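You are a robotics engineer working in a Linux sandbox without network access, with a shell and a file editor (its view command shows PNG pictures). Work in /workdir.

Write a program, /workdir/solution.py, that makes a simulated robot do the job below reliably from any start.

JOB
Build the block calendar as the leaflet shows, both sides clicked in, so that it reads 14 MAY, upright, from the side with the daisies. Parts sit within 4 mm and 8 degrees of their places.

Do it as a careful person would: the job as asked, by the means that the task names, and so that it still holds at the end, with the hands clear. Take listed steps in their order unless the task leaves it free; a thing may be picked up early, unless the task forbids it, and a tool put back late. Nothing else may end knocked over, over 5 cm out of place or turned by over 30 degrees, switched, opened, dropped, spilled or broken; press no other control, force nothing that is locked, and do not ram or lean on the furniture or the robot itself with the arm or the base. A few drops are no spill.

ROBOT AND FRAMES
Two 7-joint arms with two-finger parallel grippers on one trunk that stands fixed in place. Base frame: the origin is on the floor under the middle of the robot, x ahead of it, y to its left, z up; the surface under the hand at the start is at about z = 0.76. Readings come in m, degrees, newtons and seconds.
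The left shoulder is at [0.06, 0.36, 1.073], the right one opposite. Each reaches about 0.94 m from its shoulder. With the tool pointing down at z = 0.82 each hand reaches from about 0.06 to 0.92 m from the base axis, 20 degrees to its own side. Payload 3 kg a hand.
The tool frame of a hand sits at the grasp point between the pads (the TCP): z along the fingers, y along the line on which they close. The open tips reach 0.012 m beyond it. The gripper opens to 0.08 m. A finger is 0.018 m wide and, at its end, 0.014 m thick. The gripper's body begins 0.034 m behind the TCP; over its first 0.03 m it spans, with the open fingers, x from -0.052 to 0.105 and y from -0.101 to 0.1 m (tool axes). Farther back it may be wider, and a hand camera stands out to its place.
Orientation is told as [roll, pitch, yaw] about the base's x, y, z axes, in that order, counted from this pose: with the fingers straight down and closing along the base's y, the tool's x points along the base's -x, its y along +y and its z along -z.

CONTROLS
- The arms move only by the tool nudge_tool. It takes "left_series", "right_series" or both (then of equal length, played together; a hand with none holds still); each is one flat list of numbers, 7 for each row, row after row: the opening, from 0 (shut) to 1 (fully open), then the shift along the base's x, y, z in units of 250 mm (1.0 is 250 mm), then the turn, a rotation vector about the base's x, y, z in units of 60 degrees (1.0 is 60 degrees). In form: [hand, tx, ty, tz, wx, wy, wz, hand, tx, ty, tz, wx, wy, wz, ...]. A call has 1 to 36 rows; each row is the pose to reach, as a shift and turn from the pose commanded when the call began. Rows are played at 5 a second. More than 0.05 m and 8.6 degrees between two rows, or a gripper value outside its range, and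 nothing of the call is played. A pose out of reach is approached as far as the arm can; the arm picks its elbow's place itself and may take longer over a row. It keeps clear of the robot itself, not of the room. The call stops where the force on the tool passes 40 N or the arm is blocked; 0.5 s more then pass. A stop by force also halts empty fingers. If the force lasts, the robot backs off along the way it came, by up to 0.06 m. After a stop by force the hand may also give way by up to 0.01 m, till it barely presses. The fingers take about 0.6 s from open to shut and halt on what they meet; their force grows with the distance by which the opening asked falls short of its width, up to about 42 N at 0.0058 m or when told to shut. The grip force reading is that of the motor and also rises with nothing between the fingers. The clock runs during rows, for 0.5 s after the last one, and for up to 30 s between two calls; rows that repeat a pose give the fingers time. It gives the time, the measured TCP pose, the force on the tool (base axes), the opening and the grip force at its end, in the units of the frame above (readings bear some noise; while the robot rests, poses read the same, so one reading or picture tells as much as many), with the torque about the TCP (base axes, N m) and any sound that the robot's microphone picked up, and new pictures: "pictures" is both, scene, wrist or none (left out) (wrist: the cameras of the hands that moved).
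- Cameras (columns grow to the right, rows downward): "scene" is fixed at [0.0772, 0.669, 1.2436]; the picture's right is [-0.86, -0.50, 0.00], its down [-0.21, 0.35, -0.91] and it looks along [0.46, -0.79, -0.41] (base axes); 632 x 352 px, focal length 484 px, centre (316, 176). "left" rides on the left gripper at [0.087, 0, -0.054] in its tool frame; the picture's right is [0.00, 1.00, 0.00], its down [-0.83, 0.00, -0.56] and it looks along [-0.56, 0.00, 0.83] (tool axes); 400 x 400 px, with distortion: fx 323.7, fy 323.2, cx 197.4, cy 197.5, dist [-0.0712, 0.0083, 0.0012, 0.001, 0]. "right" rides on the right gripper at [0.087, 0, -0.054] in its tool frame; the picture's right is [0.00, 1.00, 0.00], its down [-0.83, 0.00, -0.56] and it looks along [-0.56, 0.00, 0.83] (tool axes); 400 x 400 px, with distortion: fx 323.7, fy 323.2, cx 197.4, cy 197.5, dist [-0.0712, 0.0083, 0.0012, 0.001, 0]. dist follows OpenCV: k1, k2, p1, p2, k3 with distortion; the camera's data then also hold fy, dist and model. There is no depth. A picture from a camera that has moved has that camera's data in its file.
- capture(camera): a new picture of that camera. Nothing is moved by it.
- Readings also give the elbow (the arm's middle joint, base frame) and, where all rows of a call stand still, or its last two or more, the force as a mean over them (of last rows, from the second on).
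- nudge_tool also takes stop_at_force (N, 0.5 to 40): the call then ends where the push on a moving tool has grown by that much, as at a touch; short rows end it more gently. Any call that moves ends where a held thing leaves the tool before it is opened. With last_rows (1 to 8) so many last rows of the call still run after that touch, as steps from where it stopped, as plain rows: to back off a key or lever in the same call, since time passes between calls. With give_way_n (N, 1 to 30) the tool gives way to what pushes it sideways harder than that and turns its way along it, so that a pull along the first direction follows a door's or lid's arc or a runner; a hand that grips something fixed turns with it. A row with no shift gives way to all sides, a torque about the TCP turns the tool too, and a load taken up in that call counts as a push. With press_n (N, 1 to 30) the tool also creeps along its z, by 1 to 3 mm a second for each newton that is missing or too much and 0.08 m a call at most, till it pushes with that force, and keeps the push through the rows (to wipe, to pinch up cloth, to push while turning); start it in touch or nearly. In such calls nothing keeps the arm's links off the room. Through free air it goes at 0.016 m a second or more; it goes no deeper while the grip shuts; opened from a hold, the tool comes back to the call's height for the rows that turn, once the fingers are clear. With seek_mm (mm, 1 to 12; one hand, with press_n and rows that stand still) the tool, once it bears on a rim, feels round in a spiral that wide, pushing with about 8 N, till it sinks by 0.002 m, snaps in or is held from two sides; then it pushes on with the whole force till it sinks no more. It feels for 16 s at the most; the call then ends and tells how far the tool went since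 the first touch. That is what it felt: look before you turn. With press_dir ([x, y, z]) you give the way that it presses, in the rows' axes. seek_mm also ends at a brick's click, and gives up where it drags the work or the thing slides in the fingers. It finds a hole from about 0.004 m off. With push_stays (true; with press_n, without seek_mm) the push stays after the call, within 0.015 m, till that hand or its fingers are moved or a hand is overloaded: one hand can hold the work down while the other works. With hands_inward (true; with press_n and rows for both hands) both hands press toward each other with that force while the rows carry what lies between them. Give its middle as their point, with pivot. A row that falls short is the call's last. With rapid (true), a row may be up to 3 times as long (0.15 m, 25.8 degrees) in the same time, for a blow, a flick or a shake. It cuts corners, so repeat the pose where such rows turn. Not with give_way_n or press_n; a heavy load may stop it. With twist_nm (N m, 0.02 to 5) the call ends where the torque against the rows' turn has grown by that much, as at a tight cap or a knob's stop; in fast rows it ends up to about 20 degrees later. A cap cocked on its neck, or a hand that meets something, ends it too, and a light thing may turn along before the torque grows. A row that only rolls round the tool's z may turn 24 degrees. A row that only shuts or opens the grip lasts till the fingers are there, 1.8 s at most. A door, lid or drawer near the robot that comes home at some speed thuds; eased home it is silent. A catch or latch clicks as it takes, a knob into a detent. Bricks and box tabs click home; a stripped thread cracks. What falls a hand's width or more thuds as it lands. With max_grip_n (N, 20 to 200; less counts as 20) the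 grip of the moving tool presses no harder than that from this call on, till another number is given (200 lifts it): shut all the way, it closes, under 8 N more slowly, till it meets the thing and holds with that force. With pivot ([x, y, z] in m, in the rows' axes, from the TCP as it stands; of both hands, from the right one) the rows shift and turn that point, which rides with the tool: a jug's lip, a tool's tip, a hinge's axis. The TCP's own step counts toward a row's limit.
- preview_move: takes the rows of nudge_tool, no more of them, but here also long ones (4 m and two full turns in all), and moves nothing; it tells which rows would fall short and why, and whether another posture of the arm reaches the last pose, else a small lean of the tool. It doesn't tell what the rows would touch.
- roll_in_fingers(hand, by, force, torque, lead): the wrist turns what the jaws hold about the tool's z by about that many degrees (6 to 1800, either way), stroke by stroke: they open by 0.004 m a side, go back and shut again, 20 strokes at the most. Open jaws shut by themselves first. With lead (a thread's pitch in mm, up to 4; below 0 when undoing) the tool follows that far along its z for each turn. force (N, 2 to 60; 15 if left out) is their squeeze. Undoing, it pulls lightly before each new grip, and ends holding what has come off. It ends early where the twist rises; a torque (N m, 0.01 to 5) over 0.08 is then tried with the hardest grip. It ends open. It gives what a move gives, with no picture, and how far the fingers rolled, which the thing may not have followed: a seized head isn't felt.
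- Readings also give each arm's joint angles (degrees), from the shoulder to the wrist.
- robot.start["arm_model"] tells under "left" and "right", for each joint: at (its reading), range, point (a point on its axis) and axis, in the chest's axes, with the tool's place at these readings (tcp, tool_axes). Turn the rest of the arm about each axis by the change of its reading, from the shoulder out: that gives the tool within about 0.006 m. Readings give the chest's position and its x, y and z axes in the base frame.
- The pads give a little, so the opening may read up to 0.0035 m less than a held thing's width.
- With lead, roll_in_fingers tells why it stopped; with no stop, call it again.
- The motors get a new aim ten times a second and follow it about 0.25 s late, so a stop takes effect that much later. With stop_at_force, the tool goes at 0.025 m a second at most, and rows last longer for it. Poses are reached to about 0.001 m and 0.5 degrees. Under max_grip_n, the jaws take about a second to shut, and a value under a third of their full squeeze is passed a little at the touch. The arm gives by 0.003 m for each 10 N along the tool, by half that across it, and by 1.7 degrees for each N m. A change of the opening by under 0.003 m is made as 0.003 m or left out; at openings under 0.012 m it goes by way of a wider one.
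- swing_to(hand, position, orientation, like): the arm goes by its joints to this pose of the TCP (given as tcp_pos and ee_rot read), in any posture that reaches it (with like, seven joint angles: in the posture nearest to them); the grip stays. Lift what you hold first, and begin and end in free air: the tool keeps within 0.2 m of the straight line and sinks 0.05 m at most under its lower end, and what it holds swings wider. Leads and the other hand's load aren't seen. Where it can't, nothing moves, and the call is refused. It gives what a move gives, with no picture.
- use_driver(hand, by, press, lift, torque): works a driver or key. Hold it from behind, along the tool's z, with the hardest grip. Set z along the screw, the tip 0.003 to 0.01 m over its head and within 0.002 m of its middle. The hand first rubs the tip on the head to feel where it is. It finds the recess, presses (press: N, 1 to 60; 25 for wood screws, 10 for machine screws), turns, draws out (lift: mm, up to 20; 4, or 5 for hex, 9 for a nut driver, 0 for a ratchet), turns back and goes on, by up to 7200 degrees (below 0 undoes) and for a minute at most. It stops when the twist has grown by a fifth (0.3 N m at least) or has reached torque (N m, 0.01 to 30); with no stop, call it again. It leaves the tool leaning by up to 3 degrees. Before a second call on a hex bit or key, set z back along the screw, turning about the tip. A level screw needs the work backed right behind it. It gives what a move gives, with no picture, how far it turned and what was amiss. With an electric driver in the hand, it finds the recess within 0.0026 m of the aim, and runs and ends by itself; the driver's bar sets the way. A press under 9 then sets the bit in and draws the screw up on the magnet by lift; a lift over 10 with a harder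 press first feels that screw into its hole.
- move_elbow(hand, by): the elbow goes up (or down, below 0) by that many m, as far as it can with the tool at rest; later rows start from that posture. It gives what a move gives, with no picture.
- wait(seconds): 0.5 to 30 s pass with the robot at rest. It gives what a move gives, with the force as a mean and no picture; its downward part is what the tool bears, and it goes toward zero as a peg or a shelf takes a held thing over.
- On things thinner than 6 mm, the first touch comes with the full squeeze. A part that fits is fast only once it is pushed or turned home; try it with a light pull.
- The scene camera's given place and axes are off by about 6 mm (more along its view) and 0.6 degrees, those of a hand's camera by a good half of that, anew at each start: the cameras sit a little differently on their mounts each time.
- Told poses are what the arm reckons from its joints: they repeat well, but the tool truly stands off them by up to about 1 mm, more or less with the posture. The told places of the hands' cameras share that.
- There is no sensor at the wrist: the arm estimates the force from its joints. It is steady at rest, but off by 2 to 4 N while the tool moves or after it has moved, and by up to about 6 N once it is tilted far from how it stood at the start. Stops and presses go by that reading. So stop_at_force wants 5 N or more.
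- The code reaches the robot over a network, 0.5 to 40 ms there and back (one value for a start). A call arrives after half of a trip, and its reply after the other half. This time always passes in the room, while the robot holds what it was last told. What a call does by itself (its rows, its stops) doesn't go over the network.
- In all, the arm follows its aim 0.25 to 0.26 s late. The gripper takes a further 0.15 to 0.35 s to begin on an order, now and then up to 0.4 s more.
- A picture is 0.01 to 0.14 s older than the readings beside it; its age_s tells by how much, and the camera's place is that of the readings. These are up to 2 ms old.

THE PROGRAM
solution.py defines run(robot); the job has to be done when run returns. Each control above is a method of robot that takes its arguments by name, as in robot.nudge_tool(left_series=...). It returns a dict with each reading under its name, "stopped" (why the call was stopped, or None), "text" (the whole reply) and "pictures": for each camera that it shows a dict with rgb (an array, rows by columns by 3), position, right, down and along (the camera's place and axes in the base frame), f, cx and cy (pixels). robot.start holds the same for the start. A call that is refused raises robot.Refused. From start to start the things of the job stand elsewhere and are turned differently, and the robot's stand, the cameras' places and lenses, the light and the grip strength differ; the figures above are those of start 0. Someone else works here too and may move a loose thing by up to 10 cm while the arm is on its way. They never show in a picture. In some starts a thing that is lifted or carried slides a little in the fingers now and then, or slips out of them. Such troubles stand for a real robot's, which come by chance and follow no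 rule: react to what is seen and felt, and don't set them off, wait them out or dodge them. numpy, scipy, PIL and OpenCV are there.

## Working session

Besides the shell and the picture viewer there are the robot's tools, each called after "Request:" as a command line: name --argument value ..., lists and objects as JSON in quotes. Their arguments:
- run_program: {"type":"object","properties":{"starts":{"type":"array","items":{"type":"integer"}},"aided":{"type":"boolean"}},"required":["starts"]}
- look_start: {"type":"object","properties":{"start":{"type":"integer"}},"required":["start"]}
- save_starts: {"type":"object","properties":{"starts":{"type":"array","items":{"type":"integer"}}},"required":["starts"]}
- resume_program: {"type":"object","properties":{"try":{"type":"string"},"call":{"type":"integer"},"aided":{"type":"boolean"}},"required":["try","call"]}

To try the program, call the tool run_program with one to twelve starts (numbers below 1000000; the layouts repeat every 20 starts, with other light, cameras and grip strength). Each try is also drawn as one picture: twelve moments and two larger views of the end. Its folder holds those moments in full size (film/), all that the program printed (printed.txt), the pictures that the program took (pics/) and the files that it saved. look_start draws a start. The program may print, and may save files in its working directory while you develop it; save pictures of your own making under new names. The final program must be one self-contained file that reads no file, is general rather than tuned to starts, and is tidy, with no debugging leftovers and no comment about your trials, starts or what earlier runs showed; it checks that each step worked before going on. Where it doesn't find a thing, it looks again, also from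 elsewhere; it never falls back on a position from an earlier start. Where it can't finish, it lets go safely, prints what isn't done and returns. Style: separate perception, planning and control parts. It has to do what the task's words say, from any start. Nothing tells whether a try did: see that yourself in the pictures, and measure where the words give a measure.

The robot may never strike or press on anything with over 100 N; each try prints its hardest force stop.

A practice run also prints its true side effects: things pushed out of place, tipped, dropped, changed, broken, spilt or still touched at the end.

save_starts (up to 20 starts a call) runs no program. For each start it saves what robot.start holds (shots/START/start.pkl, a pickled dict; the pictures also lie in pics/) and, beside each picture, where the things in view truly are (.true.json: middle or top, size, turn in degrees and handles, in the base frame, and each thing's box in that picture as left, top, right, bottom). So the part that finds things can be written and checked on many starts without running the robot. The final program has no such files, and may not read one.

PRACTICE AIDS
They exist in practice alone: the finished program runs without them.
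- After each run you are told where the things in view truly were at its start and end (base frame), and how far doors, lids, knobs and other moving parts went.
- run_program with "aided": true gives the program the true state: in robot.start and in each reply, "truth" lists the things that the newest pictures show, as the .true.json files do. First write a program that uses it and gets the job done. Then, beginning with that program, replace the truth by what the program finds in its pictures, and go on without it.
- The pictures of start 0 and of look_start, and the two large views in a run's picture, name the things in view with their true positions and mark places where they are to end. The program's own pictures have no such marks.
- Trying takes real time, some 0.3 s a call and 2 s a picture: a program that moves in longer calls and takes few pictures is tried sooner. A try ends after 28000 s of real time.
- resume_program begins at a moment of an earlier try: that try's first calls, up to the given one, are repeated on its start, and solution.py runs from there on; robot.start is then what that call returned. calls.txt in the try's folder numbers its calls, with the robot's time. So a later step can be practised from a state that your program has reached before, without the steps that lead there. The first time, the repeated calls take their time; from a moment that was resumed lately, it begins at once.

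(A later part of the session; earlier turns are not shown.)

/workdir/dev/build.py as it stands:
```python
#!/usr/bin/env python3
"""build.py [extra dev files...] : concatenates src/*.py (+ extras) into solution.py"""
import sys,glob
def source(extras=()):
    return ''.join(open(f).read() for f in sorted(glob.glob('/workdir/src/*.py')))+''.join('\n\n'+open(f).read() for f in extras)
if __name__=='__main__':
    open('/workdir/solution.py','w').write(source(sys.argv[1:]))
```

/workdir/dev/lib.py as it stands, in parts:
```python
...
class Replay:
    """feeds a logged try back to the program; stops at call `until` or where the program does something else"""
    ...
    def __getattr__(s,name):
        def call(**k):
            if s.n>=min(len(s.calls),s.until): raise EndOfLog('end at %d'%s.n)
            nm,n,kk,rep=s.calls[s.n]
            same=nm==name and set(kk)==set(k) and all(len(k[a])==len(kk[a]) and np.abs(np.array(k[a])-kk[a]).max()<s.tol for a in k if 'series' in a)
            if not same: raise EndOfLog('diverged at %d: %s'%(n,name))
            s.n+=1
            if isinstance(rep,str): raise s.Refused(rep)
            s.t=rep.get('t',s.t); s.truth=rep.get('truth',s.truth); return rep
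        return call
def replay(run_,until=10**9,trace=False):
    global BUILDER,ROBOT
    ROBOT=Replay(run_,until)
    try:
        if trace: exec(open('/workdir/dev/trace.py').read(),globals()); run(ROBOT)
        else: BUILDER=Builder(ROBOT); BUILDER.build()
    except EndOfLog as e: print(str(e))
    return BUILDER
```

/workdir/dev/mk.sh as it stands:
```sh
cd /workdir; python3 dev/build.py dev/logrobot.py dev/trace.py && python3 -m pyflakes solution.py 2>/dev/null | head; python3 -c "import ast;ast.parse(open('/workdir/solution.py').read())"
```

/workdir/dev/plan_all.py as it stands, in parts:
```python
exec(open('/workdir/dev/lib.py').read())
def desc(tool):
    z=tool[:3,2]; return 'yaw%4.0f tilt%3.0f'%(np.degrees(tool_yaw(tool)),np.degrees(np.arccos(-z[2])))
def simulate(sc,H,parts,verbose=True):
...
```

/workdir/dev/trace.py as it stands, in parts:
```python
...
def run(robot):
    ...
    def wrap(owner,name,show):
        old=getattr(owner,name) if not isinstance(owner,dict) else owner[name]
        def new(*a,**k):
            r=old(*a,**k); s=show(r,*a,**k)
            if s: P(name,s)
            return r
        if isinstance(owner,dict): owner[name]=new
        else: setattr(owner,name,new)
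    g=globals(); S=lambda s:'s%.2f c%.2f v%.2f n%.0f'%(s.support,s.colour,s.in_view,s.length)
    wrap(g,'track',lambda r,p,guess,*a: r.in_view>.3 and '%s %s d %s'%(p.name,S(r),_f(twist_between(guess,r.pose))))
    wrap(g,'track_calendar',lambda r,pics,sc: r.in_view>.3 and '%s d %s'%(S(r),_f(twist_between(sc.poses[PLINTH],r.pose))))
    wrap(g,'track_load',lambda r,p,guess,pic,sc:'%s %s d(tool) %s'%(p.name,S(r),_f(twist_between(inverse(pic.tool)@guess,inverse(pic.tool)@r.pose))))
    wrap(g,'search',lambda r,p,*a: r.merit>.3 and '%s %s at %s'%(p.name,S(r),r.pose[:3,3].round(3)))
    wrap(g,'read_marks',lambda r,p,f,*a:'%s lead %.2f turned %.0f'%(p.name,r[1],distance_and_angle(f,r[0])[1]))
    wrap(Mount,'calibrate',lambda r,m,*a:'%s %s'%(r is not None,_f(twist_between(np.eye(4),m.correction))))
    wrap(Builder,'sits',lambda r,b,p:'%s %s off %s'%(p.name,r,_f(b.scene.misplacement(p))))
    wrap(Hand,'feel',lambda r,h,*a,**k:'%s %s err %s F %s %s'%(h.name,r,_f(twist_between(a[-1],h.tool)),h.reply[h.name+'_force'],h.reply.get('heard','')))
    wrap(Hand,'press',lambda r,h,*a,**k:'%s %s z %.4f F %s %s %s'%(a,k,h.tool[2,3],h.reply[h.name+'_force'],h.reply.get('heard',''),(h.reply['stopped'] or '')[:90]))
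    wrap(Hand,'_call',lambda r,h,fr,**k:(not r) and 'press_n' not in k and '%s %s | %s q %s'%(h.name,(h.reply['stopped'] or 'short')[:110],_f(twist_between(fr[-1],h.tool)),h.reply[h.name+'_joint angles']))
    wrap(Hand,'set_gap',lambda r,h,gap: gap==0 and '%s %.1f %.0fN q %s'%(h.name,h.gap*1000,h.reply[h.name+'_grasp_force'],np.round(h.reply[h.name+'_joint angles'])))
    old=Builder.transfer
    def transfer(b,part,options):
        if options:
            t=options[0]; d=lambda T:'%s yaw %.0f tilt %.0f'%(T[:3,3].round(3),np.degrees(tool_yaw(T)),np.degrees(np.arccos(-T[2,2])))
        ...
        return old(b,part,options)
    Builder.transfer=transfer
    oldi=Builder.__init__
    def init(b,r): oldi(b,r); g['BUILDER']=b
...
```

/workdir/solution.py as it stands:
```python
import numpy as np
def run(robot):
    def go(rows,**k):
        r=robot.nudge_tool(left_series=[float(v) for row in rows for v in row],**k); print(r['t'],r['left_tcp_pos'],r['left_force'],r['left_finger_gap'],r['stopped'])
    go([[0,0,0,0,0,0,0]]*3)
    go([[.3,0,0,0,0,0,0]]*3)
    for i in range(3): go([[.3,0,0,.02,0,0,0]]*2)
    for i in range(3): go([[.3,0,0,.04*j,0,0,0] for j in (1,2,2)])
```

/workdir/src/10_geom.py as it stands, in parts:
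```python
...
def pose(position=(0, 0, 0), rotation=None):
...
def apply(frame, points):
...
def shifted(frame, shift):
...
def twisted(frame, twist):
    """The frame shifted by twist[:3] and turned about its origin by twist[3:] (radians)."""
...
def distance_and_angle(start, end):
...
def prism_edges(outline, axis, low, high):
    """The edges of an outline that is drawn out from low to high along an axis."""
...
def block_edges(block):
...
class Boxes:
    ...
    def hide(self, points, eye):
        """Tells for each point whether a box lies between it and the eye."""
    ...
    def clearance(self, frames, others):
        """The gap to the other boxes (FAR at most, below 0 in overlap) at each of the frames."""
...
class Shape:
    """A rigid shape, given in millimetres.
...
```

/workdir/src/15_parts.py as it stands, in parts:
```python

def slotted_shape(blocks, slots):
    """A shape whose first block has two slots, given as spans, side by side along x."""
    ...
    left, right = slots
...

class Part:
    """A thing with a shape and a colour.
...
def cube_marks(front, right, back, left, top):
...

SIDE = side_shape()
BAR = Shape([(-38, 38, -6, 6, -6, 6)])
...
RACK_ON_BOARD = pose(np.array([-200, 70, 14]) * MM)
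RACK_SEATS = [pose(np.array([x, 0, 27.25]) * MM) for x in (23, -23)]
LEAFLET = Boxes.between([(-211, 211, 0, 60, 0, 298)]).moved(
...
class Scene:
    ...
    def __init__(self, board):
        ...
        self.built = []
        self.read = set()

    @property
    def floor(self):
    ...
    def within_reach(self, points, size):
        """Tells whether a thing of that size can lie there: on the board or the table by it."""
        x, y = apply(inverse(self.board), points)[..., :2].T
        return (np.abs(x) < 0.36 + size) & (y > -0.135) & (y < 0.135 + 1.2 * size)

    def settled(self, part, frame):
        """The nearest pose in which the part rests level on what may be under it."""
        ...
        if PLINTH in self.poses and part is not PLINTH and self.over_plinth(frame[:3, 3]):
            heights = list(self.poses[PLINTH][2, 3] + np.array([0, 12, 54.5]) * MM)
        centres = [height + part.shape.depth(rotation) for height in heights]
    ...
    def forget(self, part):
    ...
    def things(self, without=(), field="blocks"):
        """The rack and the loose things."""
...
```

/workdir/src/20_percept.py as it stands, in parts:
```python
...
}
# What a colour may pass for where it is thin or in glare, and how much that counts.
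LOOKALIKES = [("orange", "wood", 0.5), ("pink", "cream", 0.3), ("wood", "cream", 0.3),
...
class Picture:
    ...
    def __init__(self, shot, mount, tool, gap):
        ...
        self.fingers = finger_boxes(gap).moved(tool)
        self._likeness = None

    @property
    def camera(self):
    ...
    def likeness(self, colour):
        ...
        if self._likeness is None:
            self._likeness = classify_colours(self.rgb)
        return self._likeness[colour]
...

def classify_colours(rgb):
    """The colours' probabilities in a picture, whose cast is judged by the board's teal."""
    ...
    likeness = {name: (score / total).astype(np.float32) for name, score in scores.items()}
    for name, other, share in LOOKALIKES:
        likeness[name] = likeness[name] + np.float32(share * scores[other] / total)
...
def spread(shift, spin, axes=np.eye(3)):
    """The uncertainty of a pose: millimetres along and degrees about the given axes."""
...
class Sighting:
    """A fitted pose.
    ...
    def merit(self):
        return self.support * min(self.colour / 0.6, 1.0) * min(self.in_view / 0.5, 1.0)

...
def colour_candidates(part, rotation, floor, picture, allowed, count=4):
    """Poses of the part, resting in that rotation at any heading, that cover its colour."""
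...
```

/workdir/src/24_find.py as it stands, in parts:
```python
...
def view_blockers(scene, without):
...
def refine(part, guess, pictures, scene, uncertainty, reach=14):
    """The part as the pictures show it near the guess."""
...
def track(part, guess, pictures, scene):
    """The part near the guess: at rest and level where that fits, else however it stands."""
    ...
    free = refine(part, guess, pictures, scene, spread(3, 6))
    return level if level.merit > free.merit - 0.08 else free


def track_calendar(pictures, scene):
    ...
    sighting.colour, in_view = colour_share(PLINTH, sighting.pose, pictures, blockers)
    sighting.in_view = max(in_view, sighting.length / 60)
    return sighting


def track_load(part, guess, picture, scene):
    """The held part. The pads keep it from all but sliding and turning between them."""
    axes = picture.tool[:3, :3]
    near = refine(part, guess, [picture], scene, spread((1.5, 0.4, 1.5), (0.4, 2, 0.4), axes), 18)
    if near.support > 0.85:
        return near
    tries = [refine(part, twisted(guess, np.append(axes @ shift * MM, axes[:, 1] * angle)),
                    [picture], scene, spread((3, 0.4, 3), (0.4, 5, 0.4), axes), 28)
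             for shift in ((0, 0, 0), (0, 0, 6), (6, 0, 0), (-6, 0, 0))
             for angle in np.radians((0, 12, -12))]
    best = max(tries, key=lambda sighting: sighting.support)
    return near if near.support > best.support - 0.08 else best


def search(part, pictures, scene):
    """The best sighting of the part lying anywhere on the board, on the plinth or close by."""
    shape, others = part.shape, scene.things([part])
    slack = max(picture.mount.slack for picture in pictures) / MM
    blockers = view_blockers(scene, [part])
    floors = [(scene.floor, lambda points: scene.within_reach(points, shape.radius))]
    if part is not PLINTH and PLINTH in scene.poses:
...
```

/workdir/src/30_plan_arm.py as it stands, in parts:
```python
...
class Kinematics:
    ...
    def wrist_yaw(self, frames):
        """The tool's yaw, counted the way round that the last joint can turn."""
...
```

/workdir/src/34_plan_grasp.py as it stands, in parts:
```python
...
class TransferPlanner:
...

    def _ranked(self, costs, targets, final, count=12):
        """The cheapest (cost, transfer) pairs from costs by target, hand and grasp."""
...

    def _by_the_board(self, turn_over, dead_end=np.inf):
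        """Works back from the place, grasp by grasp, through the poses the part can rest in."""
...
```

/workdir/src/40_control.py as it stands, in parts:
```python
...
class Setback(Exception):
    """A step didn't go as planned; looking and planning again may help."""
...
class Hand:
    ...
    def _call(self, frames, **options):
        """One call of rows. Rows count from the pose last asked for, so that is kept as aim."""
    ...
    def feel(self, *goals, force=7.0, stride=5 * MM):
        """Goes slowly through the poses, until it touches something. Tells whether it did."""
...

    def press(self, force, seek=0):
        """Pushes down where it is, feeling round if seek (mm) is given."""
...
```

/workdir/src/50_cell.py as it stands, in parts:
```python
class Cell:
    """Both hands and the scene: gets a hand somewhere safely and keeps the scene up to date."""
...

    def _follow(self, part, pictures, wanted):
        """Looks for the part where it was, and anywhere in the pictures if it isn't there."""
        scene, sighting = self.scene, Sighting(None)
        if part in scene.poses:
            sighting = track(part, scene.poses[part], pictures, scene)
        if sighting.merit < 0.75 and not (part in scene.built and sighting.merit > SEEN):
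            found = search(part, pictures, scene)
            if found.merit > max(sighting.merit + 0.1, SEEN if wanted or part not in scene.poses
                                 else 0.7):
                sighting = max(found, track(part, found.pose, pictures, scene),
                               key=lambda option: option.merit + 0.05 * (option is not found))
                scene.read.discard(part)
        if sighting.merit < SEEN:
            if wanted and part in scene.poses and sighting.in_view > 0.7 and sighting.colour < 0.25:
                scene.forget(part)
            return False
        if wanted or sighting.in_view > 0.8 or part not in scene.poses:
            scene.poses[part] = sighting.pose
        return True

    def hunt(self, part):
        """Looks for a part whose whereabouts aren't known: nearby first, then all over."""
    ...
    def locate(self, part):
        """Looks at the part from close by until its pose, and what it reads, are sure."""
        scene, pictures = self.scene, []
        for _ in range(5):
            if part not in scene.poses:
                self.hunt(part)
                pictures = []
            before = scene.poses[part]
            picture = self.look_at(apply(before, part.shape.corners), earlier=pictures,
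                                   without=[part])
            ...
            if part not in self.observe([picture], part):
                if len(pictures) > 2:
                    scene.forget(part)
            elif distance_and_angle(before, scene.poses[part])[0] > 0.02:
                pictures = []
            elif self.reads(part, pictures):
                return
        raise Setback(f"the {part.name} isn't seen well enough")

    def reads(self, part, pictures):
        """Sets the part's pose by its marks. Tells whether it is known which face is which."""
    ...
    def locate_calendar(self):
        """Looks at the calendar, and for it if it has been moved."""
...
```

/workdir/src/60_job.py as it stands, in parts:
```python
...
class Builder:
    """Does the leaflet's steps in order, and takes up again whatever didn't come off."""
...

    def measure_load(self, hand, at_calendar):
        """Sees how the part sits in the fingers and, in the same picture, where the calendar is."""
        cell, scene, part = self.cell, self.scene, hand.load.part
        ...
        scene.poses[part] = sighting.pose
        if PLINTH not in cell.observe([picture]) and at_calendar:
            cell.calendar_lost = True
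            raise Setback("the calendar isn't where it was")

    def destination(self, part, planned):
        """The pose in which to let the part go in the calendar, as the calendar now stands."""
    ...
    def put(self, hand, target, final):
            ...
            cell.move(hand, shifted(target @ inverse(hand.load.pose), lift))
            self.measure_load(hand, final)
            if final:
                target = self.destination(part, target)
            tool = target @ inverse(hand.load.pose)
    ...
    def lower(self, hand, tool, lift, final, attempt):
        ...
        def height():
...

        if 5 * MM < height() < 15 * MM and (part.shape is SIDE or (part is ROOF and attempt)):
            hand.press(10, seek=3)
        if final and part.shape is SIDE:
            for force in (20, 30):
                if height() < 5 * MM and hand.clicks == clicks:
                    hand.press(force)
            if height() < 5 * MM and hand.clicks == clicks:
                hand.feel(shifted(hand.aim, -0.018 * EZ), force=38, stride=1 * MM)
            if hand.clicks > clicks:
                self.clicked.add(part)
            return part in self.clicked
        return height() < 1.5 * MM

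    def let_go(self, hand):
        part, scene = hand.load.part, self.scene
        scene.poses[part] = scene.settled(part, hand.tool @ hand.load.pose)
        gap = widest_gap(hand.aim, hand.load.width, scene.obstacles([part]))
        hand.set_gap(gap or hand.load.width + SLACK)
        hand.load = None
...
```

```bash
cd /workdir && cat > dev/ed.py <<'E'
def sub(path,*pairs):
    path='/workdir/src/'+[f for f in __import__('os').listdir('/workdir/src') if f.startswith(path)][0] if not path.startswith(('/','dev')) else path
    s=open(path).read()
    for a,b in zip(pairs[::2],pairs[1::2]):
        assert s.count(a)==1,(path,s.count(a),a[:70])
        s=s.replace(a,b)
    open(path,'w').write(s)
def swap(path,start,end,new):
    """replace from the line that starts with `start` up to (not including) `end` (None = end of file)"""
    path='/workdir/src/'+[f for f in __import__('os').listdir('/workdir/src') if f.startswith(path)][0]
    s=open(path).read(); assert s.count(start)==1,(path,s.count(start),start); i=s.index(start); j=len(s) if end is None else s.index(end,i+1)
    open(path,'w').write(s[:i]+new+s[j:])
E
python3 - <<'E'
exec(open('dev/ed.py').read())
swap('15','def slotted_shape','class Part','''def slotted_shape(blocks, slots, edges):
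    """A shape whose first block has two slots, given as spans, side by side along x."""
    x0, x1, y0, y1, z0, z1 = blocks[0]
    left, right = slots
    solids = [(x0, x1, y0, left[2], z0, z1), (x0, x1, left[3], y1, z0, z1),
              (x0, left[0], y0, y1, z0, z1), (left[1], right[0], y0, y1, z0, z1),
              (right[1], x1, y0, y1, z0, z1)] + blocks[1:]
    return Shape(blocks, edges, solids)


def roof_shape():
    slab = (-58, 58, -25, 25, -5, 5)
    slots = [(x - 4.6, x + 4.6, -12.6, 12.6, -5, 5) for x in (-SIDE_X, SIDE_X)]
    edges = [edge for block in [slab] + slots for edge in block_edges(block)]
    return slotted_shape([slab], slots, edges)


def plinth_shape():
    """The plinth with the rail at its back. Its lowest edges lie in shade."""
    rail = (-37.5, 37.5, 27.5, 33.8, 0, 12)
    slots = [(x - 4.4, x + 4.4, -4.35, 20.35, -10.5, 0) for x in (-SIDE_X, SIDE_X)]
    edges = block_edges((-58, 58, -38, 38, -15, 0)) + block_edges(rail)[4:]
    edges += [edge for slot in slots for edge in block_edges(slot)[4:8]]
    return slotted_shape([(-58, 58, -38, 38, -16, 0), rail], slots, edges)


def side_shape():
    """A side with its short tab below and its long, bevelled tab above."""
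    half = [(12, -37.5), (12, -27.5), (21, -27.5), (21, 27.5), (12, 27.5), (12, 39.3), (10.8, 40.5)]
    outline = half + [(-y, z) for y, z in reversed(half)]
    return Shape([(-4.1, 4.1, -21, 21, -27.5, 27.5), (-4.1, 4.1, -12, 12, -37.5, 40.5)],
                 prism_edges(outline, 0, -4.1, 4.1))


''')
swap('15','SIDE = side_shape()','STEPS =','''SIDE_X = 42.9
SIDE, SLAB, BASE = side_shape(), roof_shape(), plinth_shape()
BAR = Shape([(-38, 38, -6.25, 6.25, -6.25, 6.25)], rounding=0.4)
CUBE = Shape([(-19, 19, -19, 19, -19, 19)], rounding=0.9)

PLINTH = Part("plinth", BASE, "wood")
LEFT_SIDE = Part("left side", SIDE, "cream", (-SIDE_X, 8, 27.5))
RIGHT_SIDE = Part("right side", SIDE, "cream", (SIDE_X, 8, 27.5))
GREEN_BAR = Part("green bar", BAR, "green", (0, 20.9, 6.25))
ORANGE_BAR = Part("orange bar", BAR, "orange", (0, 8.3, 6.25))
YELLOW_BAR = Part("yellow bar", BAR, "yellow", (0, -4.3, 6.25),
                  [("MAY", -EY, EZ), ("JUNE", EZ, EY), ("JULY", EY, EZ)])
PINK_CUBE = Part("pink cube", CUBE, "pink", (-19.4, 8, 31.5), cube_marks(*"16720"))
BLUE_CUBE = Part("blue cube", CUBE, "blue", (19.4, 8, 31.5), cube_marks(*"40123"))
ROOF = Part("roof", SLAB, "wood", (0, 8, 60))
BAR_DOORSTEP = pose(np.array([0, -25, 6.25]) * MM)
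LEVELS = np.array([0, 12.5, 55]) * MM
''')
sub('15','[x, 0, 27.25]','[x, 0, 27.5]','np.array([0, 12, 54.5]) * MM)','LEVELS)')
sub('20','''        self._likeness = None

''','''        self.is_overview = (TABLE_HEIGHT - self.told[2, 3]) / self.told[2, 2] > 0.27
        self._likeness = None

''','classify_colours(self.rgb)','classify_colours(self.rgb, LOOKALIKES * self.is_overview)',
'def classify_colours(rgb):','def classify_colours(rgb, lookalikes):','share in LOOKALIKES:','share in lookalikes:',
'# What a colour may pass for where it is thin or in glare, and how much that counts.','# What a colour may pass for from afar, where it is thin or in glare, and how much that counts.',
'''        return self.support * min(self.colour / 0.6, 1.0) * min(self.in_view / 0.5, 1.0)''',
'''        return (self.support * min(self.colour / 0.6, 0.85 + 0.25 * self.colour, 1.0)
                * min(self.in_view / 0.5, 1.0))''')
sub('20','''        return (self.support * min(self.colour / 0.6, 0.85 + 0.25 * self.colour, 1.0)
                * min(self.in_view / 0.5, 1.0))''','''        return self.support * min(self.colour / 0.7, 1.0) * min(self.in_view / 0.5, 1.0)''')
sub('24','''    return level if level.merit > free.merit - 0.08 else free
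''','''    distance, angle = distance_and_angle(level.pose, free.pose)
    doubt = 0.25 if distance < 3.5 * MM and angle < 5 else 0.1
    return level if level.merit > free.merit - doubt else free
''','''    sighting.in_view = max(in_view, sighting.length / 60)
''','''    sighting.colour, sighting.in_view = 2 * sighting.colour, max(in_view, sighting.length / 60)
''')
swap('24','def track_load','def search','''def track_load(part, guess, picture, scene):
    """The held part. Between the pads it is apt to slide down or to turn, and hardly else.

    One picture leaves open how far off it is, so it's taken to have slid no more than it must.
    """
    across = picture.tool[:3, 1]
    lever = guess[:3, 3] - apply(picture.tool, 5 * MM * EZ)
    sink, swing = np.append(-EZ * MM, (0, 0, 0)), np.radians([*np.cross(across, lever), *across])
    play = spread((0.15, 0.5, 0.15), (0.4, 0.1, 0.4), picture.tool[:3, :3])
    near = refine(part, guess, [picture], scene, np.column_stack([play, sink, swing]), 18)
    if near.support > 0.85:
        return near
    loose = np.column_stack([2 * play, 3 * sink, 5 * swing])
    tries = [refine(part, twisted(guess, depth * sink + angle * swing), [picture], scene, loose, 28)
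             for depth in (0, 5, 10) for angle in (0, 12, -12)]
    best = max(tries, key=lambda sighting: sighting.support)
    return near if near.support > best.support - 0.08 else best


''')
swap('24','def search',None,'''def search(part, pictures, scene, around=None):
    """The best sighting of the part lying on the board, on the plinth or close by.

    around: where it was last seen, if it can only have been moved from there by someone's hand
    """
    shape, others = part.shape, scene.things([part])
    slack = max(picture.mount.slack for picture in pictures) / MM
    blockers = view_blockers(scene, [part])
    floors = [(scene.floor, lambda points: scene.within_reach(points, shape.radius))]
    if part is not PLINTH and PLINTH in scene.poses and around is None:
        floors += [(scene.poses[PLINTH][2, 3] + level, scene.over_plinth) for level in LEVELS[:2]]
    sightings = []
    for picture, (floor, region) in itertools.product(pictures, floors):
        def allowed(points):
            inside = region(points)
            if around is not None:
                inside &= np.linalg.norm(points - around[:3, 3], axis=1) < 0.13
            for spot in scene.refuted[part]:
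                inside &= np.linalg.norm(points - spot, axis=1) > 0.02
            inside[inside] = ~blockers.hide(points[inside], picture.camera[:3, 3])
            return inside

        for guess in colour_candidates(part, shape.stance, floor, picture, allowed):
            guess = scene.settled(part, guess)
            if shape.blocks.clearance(guess, others)[0] > -(3 + slack) * MM:
                sightings.append(refine(part, guess, pictures, scene,
                                        spread((2 + slack, 2 + slack, slack), (2, 2, 6))))
    return max(sightings, key=lambda sighting: sighting.merit, default=Sighting(np.eye(4)))
''')
sub('15','''        self.read = set()
''','''        self.read = set()
        self.refuted = collections.defaultdict(list)
''','''        return (np.abs(x) < 0.36 + size) & (y > -0.135) & (y < 0.135 + 1.2 * size)''','''        return (np.abs(x) < 0.36 + size) & (y > -0.135) & (y < 0.135 + min(size, 0.05))''')
swap('50','    def _follow','    def hunt','''    def _follow(self, part, pictures, wanted):
        """Looks for the part where it was, and elsewhere in the pictures if it isn't there."""
        scene, known = self.scene, self.scene.poses.get(part)
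        sighting = Sighting(None) if known is None else track(part, known, pictures, scene)
        if sighting.merit < (0.75 if wanted and part not in scene.built else SEEN):
            found = search(part, pictures, scene, None if wanted else known)
            if found.merit > max(sighting.merit + 0.1, SEEN if wanted or known is None else 0.75):
                sighting = max(found, track(part, found.pose, pictures, scene),
                               key=lambda option: option.merit + 0.05 * (option is not found))
                scene.read.discard(part)
                known = None
        if sighting.merit < SEEN:
            if wanted and sighting.in_view > 0.7 and sighting.colour < 0.25:
                scene.forget(part)
            return False
        if wanted or sighting.in_view > 0.8 or known is None:
            scene.poses[part] = sighting.pose
        return True

''')
sub('50','''                self.hunt(part)
                pictures = []
            before = scene.poses[part]
''','''                self.hunt(part)
                pictures, suspect = [], scene.poses[part][:3, 3]
            before = scene.poses[part]
''','''                if len(pictures) > 2:
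                    scene.forget(part)
''','''                if len(pictures) > 2:
                    scene.forget(part)
                if part not in scene.poses and suspect is not None:
                    scene.refuted[part].append(suspect)
''','''        scene, pictures = self.scene, []
        for _ in range(5):''','''        scene, pictures, suspect = self.scene, [], None
        for _ in range(7):''','''            elif self.reads(part, pictures):
''','''            elif self.reads(part, pictures):
                scene.refuted[part].clear()
''')
swap('40','    def press(',None,'''    def press(self, force):
        """Pushes down until that force is met, and eases off again."""
        self.feel(shifted(self.aim, -0.035 * EZ), force=force, stride=1.3 * MM)

    def seek(self):
        """Bears lightly on a rim and feels round for the hole. Eases off at the end."""
        self._call([self.aim] * 3, press_n=10, press_dir=[0, 0, -1], seek_mm=3)
        if not self.reply["stopped"]:
            self.press(5)
''')
swap('60','        if 5 * MM < height() < 15','    def let_go','''        if final and part.shape is SIDE:
            if height() < 12 * MM and hand.clicks == clicks:
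                hand.press(12)
            if 7 * MM < height() < 12 * MM:
                hand.seek()
            for force in (27, 36):
                if height() < 7 * MM and hand.clicks == clicks:
                    hand.press(force)
            if hand.clicks > clicks:
                self.clicked.add(part)
            return part in self.clicked
        if 5 * MM < height() < 15 * MM and (part.shape is SIDE or (part is ROOF and attempt)):
            hand.seek()
        return height() < 1.5 * MM

''')
sub('60','''        if PLINTH not in cell.observe([picture]) and at_calendar:
            cell.calendar_lost = True
            raise Setback("the calendar isn't where it was")''','''        return PLINTH in cell.observe([picture])''','def measure_load(self, hand, at_calendar):','def measure_load(self, hand):',
'''"""Sees how the part sits in the fingers and, in the same picture, where the calendar is."""''','''"""Sees how the part sits in the fingers. Tells whether the picture shows the calendar."""''',
'''            self.measure_load(hand, final)
            if final:
                target''','''            calendar_seen = self.measure_load(hand)
            if final and not calendar_seen:
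                cell.locate_calendar()
                target = self.destination(part, target)
                continue
            if final:
                target''')
sub('/workdir/dev/trace.py',"wrap(Hand,'press',","wrap(Hand,'seek',","lambda r,h,*a,**k:'%s %s err %s F %s %s'%(h.name,r,","lambda r,h,*a,**k:'%s %s z %.4f err %s F %s %s'%(h.name,r,h.tool[2,3],",
"lambda r,h,fr,**k:(not r) and 'press_n' not in k and","lambda r,h,fr,**k:(not r) and 'press_n' not in k and 'was asked' not in str(h.reply['stopped']) and",
"wrap(g,'track',lambda r,p,guess,*a: r.in_view>.3 and","wrap(g,'track',lambda r,p,guess,*a: r.in_view>.3 and (p is g.get('WANTED') or r.in_view>.8 and r.merit<.6) and",
"    old=Builder.transfer","""    oldo=Cell.observe
    def observe(c,pics,wanted=None): g['WANTED']=wanted; return oldo(c,pics,wanted)
    Cell.observe=observe
    old=Builder.transfer""")
E
sh dev/mk.sh
```

```text
(no output)
```

Request:
run_program --starts '[19,4]' --aided true

```text
start 19: the program crashed; ended at 4 s after 4 calls; force stops 0; side effects: none; picture: runs/017_start19/film.png
truly, at the start (base frame, m): green month bar middle [0.638, -0.077, 0.772], turned -113.0 degrees; orange month bar middle [0.696, -0.249, 0.772], turned -83.0 degrees; yellow month bar middle [0.568, 0.11, 0.772], turned 10.0 degrees; pink date cube middle [0.543, 0.192, 0.785], turned -83.0 degrees; blue date cube middle [0.697, 0.335, 0.785], turned -55.0 degrees; calendar roof middle [0.57, 0.01, 0.771], turned -90.0 degrees; calendar side middle [0.715, 0.283, 0.809], turned -90.0 degrees; calendar side middle [0.715, 0.237, 0.809], turned -90.0 degrees; calendar plinth middle [0.677, 0.06, 0.78], turned -90.0 degrees; teal work board middle [0.645, 0.06, 0.77],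 turned -90.0 degrees
truly, at the end (base frame, m): green month bar middle [0.638, -0.077, 0.772], turned -113.0 degrees; orange month bar middle [0.696, -0.249, 0.772], turned -83.0 degrees; yellow month bar middle [0.568, 0.11, 0.772], turned 10.0 degrees; pink date cube middle [0.543, 0.192, 0.785], turned -83.0 degrees; blue date cube middle [0.697, 0.335, 0.785], turned -55.0 degrees; calendar roof middle [0.57, 0.01, 0.771], turned -90.0 degrees; calendar side middle [0.715, 0.283, 0.809], turned -90.0 degrees; calendar side middle [0.715, 0.237, 0.809], turned -90.0 degrees; calendar plinth middle [0.677, 0.06, 0.78], turned -90.0 degrees; teal work board middle [0.645, 0.06, 0.77], turned -90.0 degrees; box lid middle [0.87, -0.31, 0.857], turned -90.0 degrees; calendar leaflet middle [0.876, 0.059, 0.893], turned -90.0 degrees
Traceback (most recent call last):
  File "solution.py", line 2073, in run
    _run(robot)
    ~~~~^^^^^^^
  File "solution.py", line 1984, in run
    builder.build()
    ~~~~~~~~~~~~~^^
  File "solution.py", line 1757, in build
    self.cell.survey()
    ~~~~~~~~~~~~~~~~^^
  File "solution.py", line 1629, in survey
    self.find_board()
    ~~~~~~~~~~~~~~~^^
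  File "solution.py", line 1593, in find_board
    board = find_board(pictures)
  File "solution.py", line 718, in find_board
    teal = np.maximum(teal, seen * sample(picture.likeness("teal"), picture.project(points)))
                                          ~~~~~~~~~~~~~~~~^^^^^^^^
  File "solution.py", line 506, in likeness
    self._likeness = classify_colours(self.rgb, LOOKALIKES * self.is_overview)
                                                ~~~~~~~~~~~^~~~~~~~~~~~~~~~~~
TypeError: can't multiply sequence by non-int of type 'numpy.bool'

start 4: the program crashed; ended at 4 s after 4 calls; force stops 0; side effects: none; picture: runs/017_start4/film.png
truly, at the start (base frame, m): green month bar middle [0.584, -0.325, 0.772], turned -84.0 degrees; orange month bar middle [0.587, -0.207, 0.772], turned -85.0 degrees; yellow month bar middle [0.728, -0.276, 0.772], turned 50.0 degrees; pink date cube middle [0.697, 0.14, 0.785], turned 149.0 degrees; blue date cube middle [0.604, 0.252, 0.785], turned -42.0 degrees; calendar roof middle [0.62, -0.09, 0.771], turned -90.0 degrees; calendar side middle [0.765, 0.183, 0.809], turned -90.0 degrees; calendar side middle [0.765, 0.137, 0.809], turned -90.0 degrees; calendar plinth middle [0.727, -0.04, 0.78], turned -90.0 degrees; box lid middle [0.92, -0.41, 0.857], turned -90.0 degrees; teal work board middle [0.695, -0.04, 0.77], turned -90.0 degrees; gift box middle [0.92, -0.41, 0.808], turned -90.0 degrees; calendar leaflet middle [0.926, -0.041, 0.893], turned -90.0 degrees; blue card offcut middle [0.96, -0.271, 0.76], turned -28.0 degrees
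truly, at the end (base frame, m): green month bar middle [0.584, -0.325, 0.772], turned -84.0 degrees; orange month bar middle [0.587, -0.207, 0.772], turned -85.0 degrees; yellow month bar middle [0.728, -0.276, 0.772], turned 50.0 degrees; pink date cube middle [0.697, 0.14, 0.785], turned 149.0 degrees; blue date cube middle [0.604, 0.252, 0.785], turned -42.0 degrees; calendar roof middle [0.62, -0.09, 0.771], turned -90.0 degrees; calendar side middle [0.765, 0.183, 0.809], turned -90.0 degrees; calendar side middle [0.765, 0.137, 0.809], turned -90.0 degrees; calendar plinth middle [0.727, -0.04, 0.78], turned -90.0 degrees; teal work board middle [0.695, -0.04, 0.77], turned -90.0 degrees
Traceback (most recent call last):
  File "solution.py", line 2073, in run
    _run(robot)
    ~~~~^^^^^^^
  File "solution.py", line 1984, in run
    builder.build()
    ~~~~~~~~~~~~~^^
  File "solution.py", line 1757, in build
    self.cell.survey()
    ~~~~~~~~~~~~~~~~^^
  File "solution.py", line 1629, in survey
    self.find_board()
    ~~~~~~~~~~~~~~~^^
  File "solution.py", line 1593, in find_board
    board = find_board(pictures)
  File "solution.py", line 718, in find_board
    teal = np.maximum(teal, seen * sample(picture.likeness("teal"), picture.project(points)))
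                                          ~~~~~~~~~~~~~~~~^^^^^^^^
  File "solution.py", line 506, in likeness
    self._likeness = classify_colours(self.rgb, LOOKALIKES * self.is_overview)
                                                ~~~~~~~~~~~^~~~~~~~~~~~~~~~~~
TypeError: can't multiply sequence by non-int of type 'numpy.bool'
```

```bash
cd /workdir && python3 - <<'E'
exec(open('dev/ed.py').read())
sub('20','''            self._likeness = classify_colours(self.rgb, LOOKALIKES * self.is_overview)''','''            self._likeness = classify_colours(self.rgb, LOOKALIKES if self.is_overview else [])''')
sub('/workdir/dev/lib.py',"            if not same: raise","            if s.tol>9: same=nm==name\n            if not same: raise","def replay(run_,until=10**9,trace=False):","def replay(run_,until=10**9,trace=False,tol=.02):","ROBOT=Replay(run_,until)","ROBOT=Replay(run_,until,tol)")
open('dev/smoke.py','w').write('''exec(open('/workdir/dev/lib.py').read())
replay(sys.argv[1],int(sys.argv[2]) if len(sys.argv)>2 else 10**9,True,99)
''')
E
sh dev/mk.sh; python3 dev/smoke.py runs/015_start19; tail -12 /tmp/trace.txt | cut -c1-150
```

```text
[48] Trying again: the left hand didn't get where it was going.
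[50] diverged at 51: capture
[43 77s] search yellow bar s0.93 c0.99 v1.00 n50 at [0.566 0.11  0.773]
[43 77s] search orange bar s0.79 c0.87 v1.00 n13 at [ 0.696 -0.249  0.772]
[43 77s] search green bar s0.73 c0.99 v1.00 n41 at [ 0.637 -0.077  0.772]
[45 85s] track right side s0.92 c0.94 v0.87 n16 d 0.5 -0.3 -0.0 0.0 -0.0 -0.0
[45 85s] sits right side False off -219.8 30.4 -2.5 -0.0 -0.1 0.1
[45 85s] TRANSFER right side left w8 [ 0.  0. 26.] [0.714 0.237 0.833] yaw -180 tilt 0 -> [0.683 0.017 0.836] yaw -0 tilt 0 True
[48 98s] _call left short | 59.3 -57.5 -31.9 0.0 -0.3 143.5 q [-17.1, 36.8, 31.9, 99.3, -24.3, 51.0, 25.3]
[48 98s] >> Trying again: the left hand didn't get where it was going.
[49 98s] track right side s0.95 c0.87 v0.87 n21 d 0.2 -0.2 0.2 0.0 0.1 -0.1
[49 98s] sits right side False off -219.6 30.6 -2.3 -0.1 -0.0 0.0
[49 98s] TRANSFER right side left w8 [ 0.  0. 26.] [0.714 0.237 0.834] yaw -0 tilt 0 -> [0.683 0.017 0.836] yaw 180 tilt 0 True
[50 100s] >> diverged at 51: capture
```

```bash
cd /workdir && python3 - <<'E'
exec(open('dev/ed.py').read())
swap('34','    def _ranked','    def _by_the_board','''    def _ranked(self, costs, targets, final, count=40):
        """The cheapest (cost, transfer) pairs from costs by target, hand and grasp."""
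        order, ranked = np.argsort(costs, axis=None)[:count], []
        for at, arm, index in zip(*np.unravel_index(order, costs.shape)):
            hand, grasp = self.hands[arm], self.grasps.tools[index]
            if np.isfinite(costs[at, arm, index]):
                tools = np.array([hand.aim, self.scene.poses[self.part] @ grasp,
                                  targets[at] @ grasp])
                turning = np.abs(np.diff(hand.kinematics.wrist_yaw(tools))) @ (0.03, 0.12)
                ranked.append((costs[at, arm, index] + turning, Transfer(
                    hand, grasp, self.grasps.widths[index], targets[at], final)))
        return sorted(ranked, key=lambda pair: pair[0])

''')
E
sh dev/mk.sh; python3 dev/smoke.py runs/015_start19 47; tail -1 /tmp/trace.txt | cut -c1-150
```

```text
[47] end at 47
[47 95s] >> end at 47
```

Request:
run_program --starts '[19,4]' --aided true

```text
start 19: the program did not end by itself; ended at 403 s after 227 calls; force stops 0; side effects: none; picture: runs/018_start19/film.png
truly, at the start (base frame, m): green month bar middle [0.638, -0.077, 0.772], turned -113.0 degrees; orange month bar middle [0.696, -0.249, 0.772], turned -83.0 degrees; yellow month bar middle [0.568, 0.11, 0.772], turned 10.0 degrees; pink date cube middle [0.543, 0.192, 0.785], turned -83.0 degrees; blue date cube middle [0.697, 0.335, 0.785], turned -55.0 degrees; calendar roof middle [0.57, 0.01, 0.771], turned -90.0 degrees; calendar side middle [0.715, 0.283, 0.809], turned -90.0 degrees; calendar side middle [0.715, 0.237, 0.809], turned -90.0 degrees; calendar plinth middle [0.677, 0.06, 0.78], turned -90.0 degrees; teal work board middle [0.645, 0.06, 0.77], turned -90.0 degrees
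truly, at the end (base frame, m): green month bar middle [0.697, 0.06, 0.788], turned -90.0 degrees; orange month bar middle [0.685, 0.06, 0.788], turned -90.0 degrees; yellow month bar middle [0.672, 0.06, 0.788], turned -90.0 degrees; pink date cube middle [0.558, 0.221, 0.785], turned -92.0 degrees; blue date cube middle [0.697, 0.335, 0.785], turned -55.0 degrees; calendar roof middle [0.57, 0.01, 0.771], turned -90.0 degrees; calendar side middle [0.685, 0.103, 0.811], turned -90.0 degrees; calendar side middle [0.685, 0.017, 0.811], turned -90.0 degrees; teal work board middle [0.645, 0.06, 0.77], turned -90.0 degrees; calendar plinth middle [0.677, 0.06, 0.78], turned -90.0 degrees; calendar leaflet middle [0.876, 0.059, 0.893], turned -90.0 degrees
truly, parts that move: top right drawer cabinet drawer slides from 0 (shut) to 315 (open) mm: 0 at the start, 0 to 0 on the way, 0 at the end; embosser lever turns from -22 (shut) to 2 (open) degrees: -22 at the start, -22 to -22 on the way, -22 at the end; biscuit clip lever turns from 0 (shut) to 16 (open) degrees: -0 at the start, -0 to -0 on the way, -0 at the end; floral notebook cover turns from 0 (shut) to 185 (open) degrees: -0 at the start, -0 to -0 on the way, -0 at the end
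[209] Trying again: the pink cube slipped out.
[223] Trying again: the left hand didn't get where it was going.

start 4: the program ran to its end; ended at 544 s after 283 calls; force stops 0; side effects: none; picture: runs/018_start4/film.png
truly, at the start (base frame, m): green month bar middle [0.584, -0.325, 0.772], turned -84.0 degrees; orange month bar middle [0.587, -0.207, 0.772], turned -85.0 degrees; yellow month bar middle [0.728, -0.276, 0.772], turned 50.0 degrees; pink date cube middle [0.697, 0.14, 0.785], turned 149.0 degrees; blue date cube middle [0.604, 0.252, 0.785], turned -42.0 degrees; calendar roof middle [0.62, -0.09, 0.771], turned -90.0 degrees; calendar side middle [0.765, 0.183, 0.809], turned -90.0 degrees; calendar side middle [0.765, 0.137, 0.809], turned -90.0 degrees; calendar plinth middle [0.727, -0.04, 0.78], turned -90.0 degrees; box lid middle [0.92, -0.41, 0.857], turned -90.0 degrees; teal work board middle [0.695, -0.04, 0.77], turned -90.0 degrees; gift box middle [0.92, -0.41, 0.808], turned -90.0 degrees; calendar leaflet middle [0.926, -0.041, 0.893], turned -90.0 degrees; blue card offcut middle [0.96, -0.271, 0.76], turned -28.0 degrees
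truly, at the end (base frame, m): yellow month bar middle [0.722, -0.035, 0.788], turned -91.0 degrees; pink date cube middle [0.735, -0.015, 0.813], turned -91.0 degrees; blue date cube middle [0.735, -0.054, 0.813], turned -91.0 degrees; calendar roof middle [0.735, -0.035, 0.842], turned -91.0 degrees; calendar side middle [0.735, -0.078, 0.811], turned -91.0 degrees
truly, parts that move: lemon print bag clip lever turns from 0 (shut) to 20 (open) degrees: -0 at the start, -0 to -0 on the way, -0 at the end; top right drawer cabinet drawer slides from 0 (shut) to 315 (open) mm: 0 at the start, 0 to 0 on the way, 0 at the end; embosser lever turns from -22 (shut) to 2 (open) degrees: -22 at the start, -22 to -22 on the way, -22 at the end; second right drawer cabinet drawer slides from 0 (shut) to 315 (open) mm: 0 at the start, 0 to 0 on the way, 0 at the end; third right drawer cabinet drawer slides from 0 (shut) to 315 (open) mm: 0 at the start, 0 to 0 on the way, 0 at the end; grey floral bag clip lever turns from 0 (shut) to 20 (open) degrees: -0 at the start, -0 to -0 on the way, -0 at the end
[157] Trying again: the yellow bar isn't where it was.
[282] The calendar is built and reads 14 MAY.
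```

```bash
cd /workdir; cut -c1-165 runs/018_start19/trace.txt | sed -n '12,400p' | grep -v "track_calendar" | tail -95
```

```text
[88 160s] >> The left side is in its place.
[90 163s] track green bar s1.00 c1.00 v1.00 n19 d 0.5 -0.1 0.1 0.0 0.0 0.3
[90 163s] sits green bar False off 137.6 -59.9 -16.2 0.0 -0.0 -23.4
[90 163s] TRANSFER green bar right w12 [-1.  0.  9.] [ 0.636 -0.078  0.781] yaw 67 tilt 8 -> [0.651 0.06  0.797] yaw 90 tilt 8 True
[93 173s] track green bar s0.97 c1.00 v1.00 n23 d 0.1 -0.1 0.1 0.1 -0.0 -0.0
[96 179s] feel right False z 0.7807 err 0.4 0.1 -0.4 -0.0 0.0 0.5 F [0.2, 0.0, -0.6] 
[98 181s] set_gap right 11.5 35N q [ -2.  44.  27. 108. -27.  28. -25.]
[101 188s] track_load green bar s0.95 c0.97 v0.90 n17 d(tool) 0.3 0.7 1.3 0.2 1.3 0.2
[102 193s] feel right False z 0.7978 err -0.0 0.0 0.2 -0.1 -0.2 0.0 F [1.4, -0.7, -1.3] 
[108 199s] track green bar s1.00 c1.00 v1.00 n23 d -0.3 0.0 0.2 0.1 0.0 0.3
[108 199s] sits green bar False off -0.2 -46.2 0.1 0.0 0.1 0.3
[110 202s] track green bar s0.94 c0.99 v1.00 n34 d -1.2 -1.2 2.9 -2.4 -6.4 -1.3
[112 203s] track green bar s1.00 c1.00 v1.00 n20 d 1.1 1.5 -3.0 2.3 6.3 1.3
[112 203s] sits green bar False off -0.4 -46.2 -0.0 0.0 0.1 0.3
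[114 205s] track green bar s0.73 c0.99 v1.00 n34 d 0.1 0.2 -0.1 0.1 -0.1 0.1
[114 205s] search green bar s0.75 c0.99 v1.00 n29 at [0.651 0.06  0.788]
[117 211s] feel right False z 0.7966 err -0.4 0.0 -0.0 -0.0 0.2 0.3 F [1.2, 0.6, 0.3] 
[118 215s] feel right False z 0.7966 err -0.5 -0.4 -0.1 -0.0 0.3 0.3 F [0.4, -0.9, -0.5] 
[124 223s] search yellow bar s0.93 c0.98 v0.46 n10 at [0.566 0.111 0.771]
[124 223s] track green bar s0.97 c0.99 v1.00 n25 d -0.7 -0.2 0.4 -0.0 0.1 0.3
[124 223s] sits green bar True off 0.3 -1.1 -0.0 -0.1 -0.0 0.2
[124 223s] >> The green bar is in its place.
[126 226s] track orange bar s1.00 c0.74 v1.00 n19 d -0.0 0.8 0.2 -0.0 0.0 -0.9
[126 226s] sits orange bar False off 308.8 10.1 -15.9 -0.1 -0.0 7.2
[126 226s] TRANSFER orange bar right w76 [ 0.  3. 10.] [ 0.692 -0.249  0.782] yaw -173 tilt 22 -> [0.649 0.06  0.798] yaw -180 tilt 22 True
[128 231s] track orange bar s0.74 c0.89 v1.00 n33 d -0.0 -0.6 -0.1 -0.0 0.0 -0.2
[128 231s] search orange bar s0.70 c0.90 v1.00 n32 at [ 0.693 -0.251  0.766]
[131 237s] feel right False z 0.7813 err 0.4 0.0 -0.4 0.1 0.2 0.0 F [0.9, 0.4, -1.5] 
[133 239s] set_gap right 75.0 35N q [ -19.   44.   24.  112.  -69.   13. -125.]
[136 248s] track_load orange bar s1.00 c0.89 v1.00 n43 d(tool) -0.4 -0.0 1.6 0.2 1.1 -0.2
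[136 248s] search yellow bar s0.87 c0.96 v0.27 n7 at [0.545 0.106 0.772]
[137 252s] feel right False z 0.7987 err 0.2 0.1 0.1 0.1 -0.1 -0.2 F [1.2, 0.1, -1.2] 
[143 259s] track orange bar s0.88 c0.84 v1.00 n33 d -1.4 0.4 0.2 0.0 0.1 -0.1
[143 259s] sits orange bar False off -0.4 -34.3 0.2 -0.0 0.0 -0.2
[145 264s] track orange bar s0.74 c0.98 v1.00 n34 d 0.3 0.2 0.2 0.1 -0.1 0.1
[145 264s] search orange bar s0.79 c0.98 v1.00 n34 at [0.65  0.06  0.788]
[148 270s] feel right False z 0.7970 err 0.1 0.3 -0.1 0.2 -0.1 0.1 F [0.4, 0.2, 1.4] 
[149 273s] feel right False z 0.7973 err -0.3 -0.2 0.2 0.2 -0.1 0.1 F [-2.8, 1.8, -0.1] 
[155 284s] track orange bar s0.80 c0.91 v1.00 n26 d -2.3 0.3 -0.2 -0.0 0.0 -0.3
[155 284s] sits orange bar False off -0.4 -2.5 -0.0 -0.1 0.0 -0.4
[157 289s] track yellow bar s0.02 c0.00 v1.00 n28 d -0.1 0.9 -0.0 -0.1 -0.0 -0.6
[157 289s] search yellow bar s0.75 c0.99 v0.92 n21 at [0.582 0.163 0.772]
[157 289s] track orange bar s0.95 c0.98 v0.58 n18 d 1.6 0.2 0.3 -0.0 0.0 0.5
[160 294s] feel right False z 0.7971 err 0.0 -0.1 -0.2 0.1 -0.3 0.1 F [0.3, 0.7, 0.1] 
[161 296s] feel right False z 0.7973 err -0.2 0.0 0.0 0.1 -0.3 0.1 F [0.6, 0.4, -0.9] 
[167 306s] track orange bar s0.82 c0.92 v1.00 n26 d -0.4 0.8 -0.2 0.0 -0.0 -0.0
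[167 306s] sits orange bar True off -0.9 -0.7 0.0 -0.0 -0.0 -0.0
[167 306s] >> The orange bar is in its place.
[169 308s] track yellow bar s0.98 c0.99 v1.00 n28 d 0.5 -0.3 -0.0 -0.1 -0.0 -0.1
[169 308s] read_marks yellow bar lead 0.46 turned 0
[169 308s] sits yellow bar False off -101.7 -89.8 -16.0 -0.1 -0.1 103.0
[169 308s] TRANSFER yellow bar right w12 [1. 0. 9.] [0.583 0.162 0.781] yaw -167 tilt 8 -> [0.651 0.059 0.797] yaw 90 tilt 8 True
[172 316s] track yellow bar s1.00 c0.97 v1.00 n23 d -0.2 0.1 0.2 0.0 0.1 -0.1
[172 316s] read_marks yellow bar lead 0.31 turned 0
[175 321s] feel right False z 0.7812 err -0.1 -0.2 0.1 -0.0 -0.2 0.2 F [-1.9, 0.5, -0.7] 
[177 324s] set_gap right 11.5 35N q [  20.   69.   41.   63.  -38.   67. -134.]
[180 332s] track_load yellow bar s0.95 c0.96 v0.90 n19 d(tool) 0.3 0.9 2.0 0.0 0.5 0.1
[181 337s] feel right False z 0.7987 err -0.2 0.2 0.2 0.0 -0.2 -0.3 F [2.1, 1.4, -0.6] 
[187 344s] track yellow bar s0.91 c0.99 v1.00 n23 d -0.4 0.0 0.3 0.1 0.0 -0.1
[187 344s] read_marks yellow bar lead 0.31 turned 0
[187 344s] sits yellow bar False off 0.1 -21.4 0.1 0.0 0.1 -0.4
[189 346s] track yellow bar s0.84 c0.99 v1.00 n33 d 0.0 -0.4 0.1 0.0 0.0 0.1
[192 352s] feel right False z 0.7973 err 0.1 0.4 0.1 -0.0 -0.1 0.2 F [0.2, 0.4, -1.8] 
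[193 354s] feel right False z 0.7971 err -0.7 -0.1 -0.2 -0.0 0.0 0.2 F [0.4, 1.1, 0.2] 
[199 362s] track yellow bar s1.00 c0.97 v1.00 n17 d -1.2 -0.6 -0.2 -0.0 -0.0 0.1
[199 362s] read_marks yellow bar lead 0.41 turned 0
[199 362s] sits yellow bar True off 0.6 -1.3 -0.1 -0.0 0.0 -0.0
[199 362s] >> The yellow bar is in its place.
[201 364s] track pink cube s0.94 c0.96 v1.00 n29 d 0.1 -0.4 -0.1 0.1 0.0 -0.6
[201 364s] read_marks pink cube lead 0.91 turned 90
[201 364s] sits pink cube False off -113.0 -142.3 -28.6 -0.0 0.2 7.0
[201 364s] TRANSFER pink cube right w38 [ 0.  0. 11.] [0.542 0.192 0.796] yaw 97 tilt 8 -> [0.684 0.079 0.824] yaw 90 tilt 8 True
[203 367s] track pink cube s0.80 c0.96 v1.00 n31 d 0.2 -0.1 0.4 -0.3 0.0 -0.1
[203 367s] read_marks pink cube lead 0.74 turned 0
[206 372s] feel right False z 0.7956 err 0.2 -0.1 -0.4 0.4 0.2 0.1 F [0.1, 0.5, -1.8] 
[208 375s] set_gap right 38.0 35N q [ 26.  56.  28.  83. -24.  42. -38.]
[209 377s] _call right stopped in row 9 (right hand): the held thing left the tool; the commanded pose is now the measured one | -0.3 0.3 -2.7 0.0 0.2 0.1 q [24.0, 4
[209 377s] >> Trying again: the pink cube slipped out.
[212 379s] search pink cube s0.79 c0.95 v1.00 n37 at [0.556 0.208 0.785]
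[212 379s] track pink cube s0.76 c0.95 v1.00 n37 d 0.1 0.3 -0.4 0.3 0.8 0.9
[213 379s] track pink cube s0.80 c0.95 v1.00 n37 d -0.0 -0.0 0.0 0.0 0.0 -0.0
[213 379s] read_marks pink cube lead 0.72 turned 90
[213 379s] sits pink cube False off -128.5 -128.3 -28.4 0.0 0.0 14.0
[213 379s] TRANSFER pink cube left w38 [ 0.  0. 11.] [0.556 0.208 0.796] yaw -76 tilt 8 -> [0.684 0.079 0.824] yaw -90 tilt 8 True
[216 388s] track pink cube s0.98 c0.95 v1.00 n29 d -0.3 -0.7 0.6 0.2 0.1 0.4
[216 388s] read_marks pink cube lead 0.84 turned 0
[219 394s] feel left False z 0.7967 err -0.2 -0.1 0.3 0.2 -0.0 -0.0 F [-0.8, -1.5, 1.7] 
[221 396s] set_gap left 38.0 34N q [ -7.  28.  24. 128. -33.  35. -32.]
[223 401s] _call left stopped in row 8 (left hand): the held thing left the tool; the commanded pose is now the measured one | -101.3 100.8 24.4 0.5 0.1 11.2 q [-9.4
[223 401s] >> Trying again: the left hand didn't get where it was going.
[226 403s] search pink cube s0.95 c0.97 v1.00 n22 at [0.556 0.221 0.786]
[226 403s] track pink cube s1.00 c0.95 v1.00 n22 d 0.0 0.3 -1.0 1.2 -0.4 0.2
[227 403s] track pink cube s0.96 c0.96 v1.00 n22 d -0.0 -0.0 -0.0 -0.0 -0.0 -0.1
[227 403s] read_marks pink cube lead 0.31 turned 180
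[227 403s] sits pink cube False off -142.1 -127.9 -28.3 -90.0 1.7 -1.6
```

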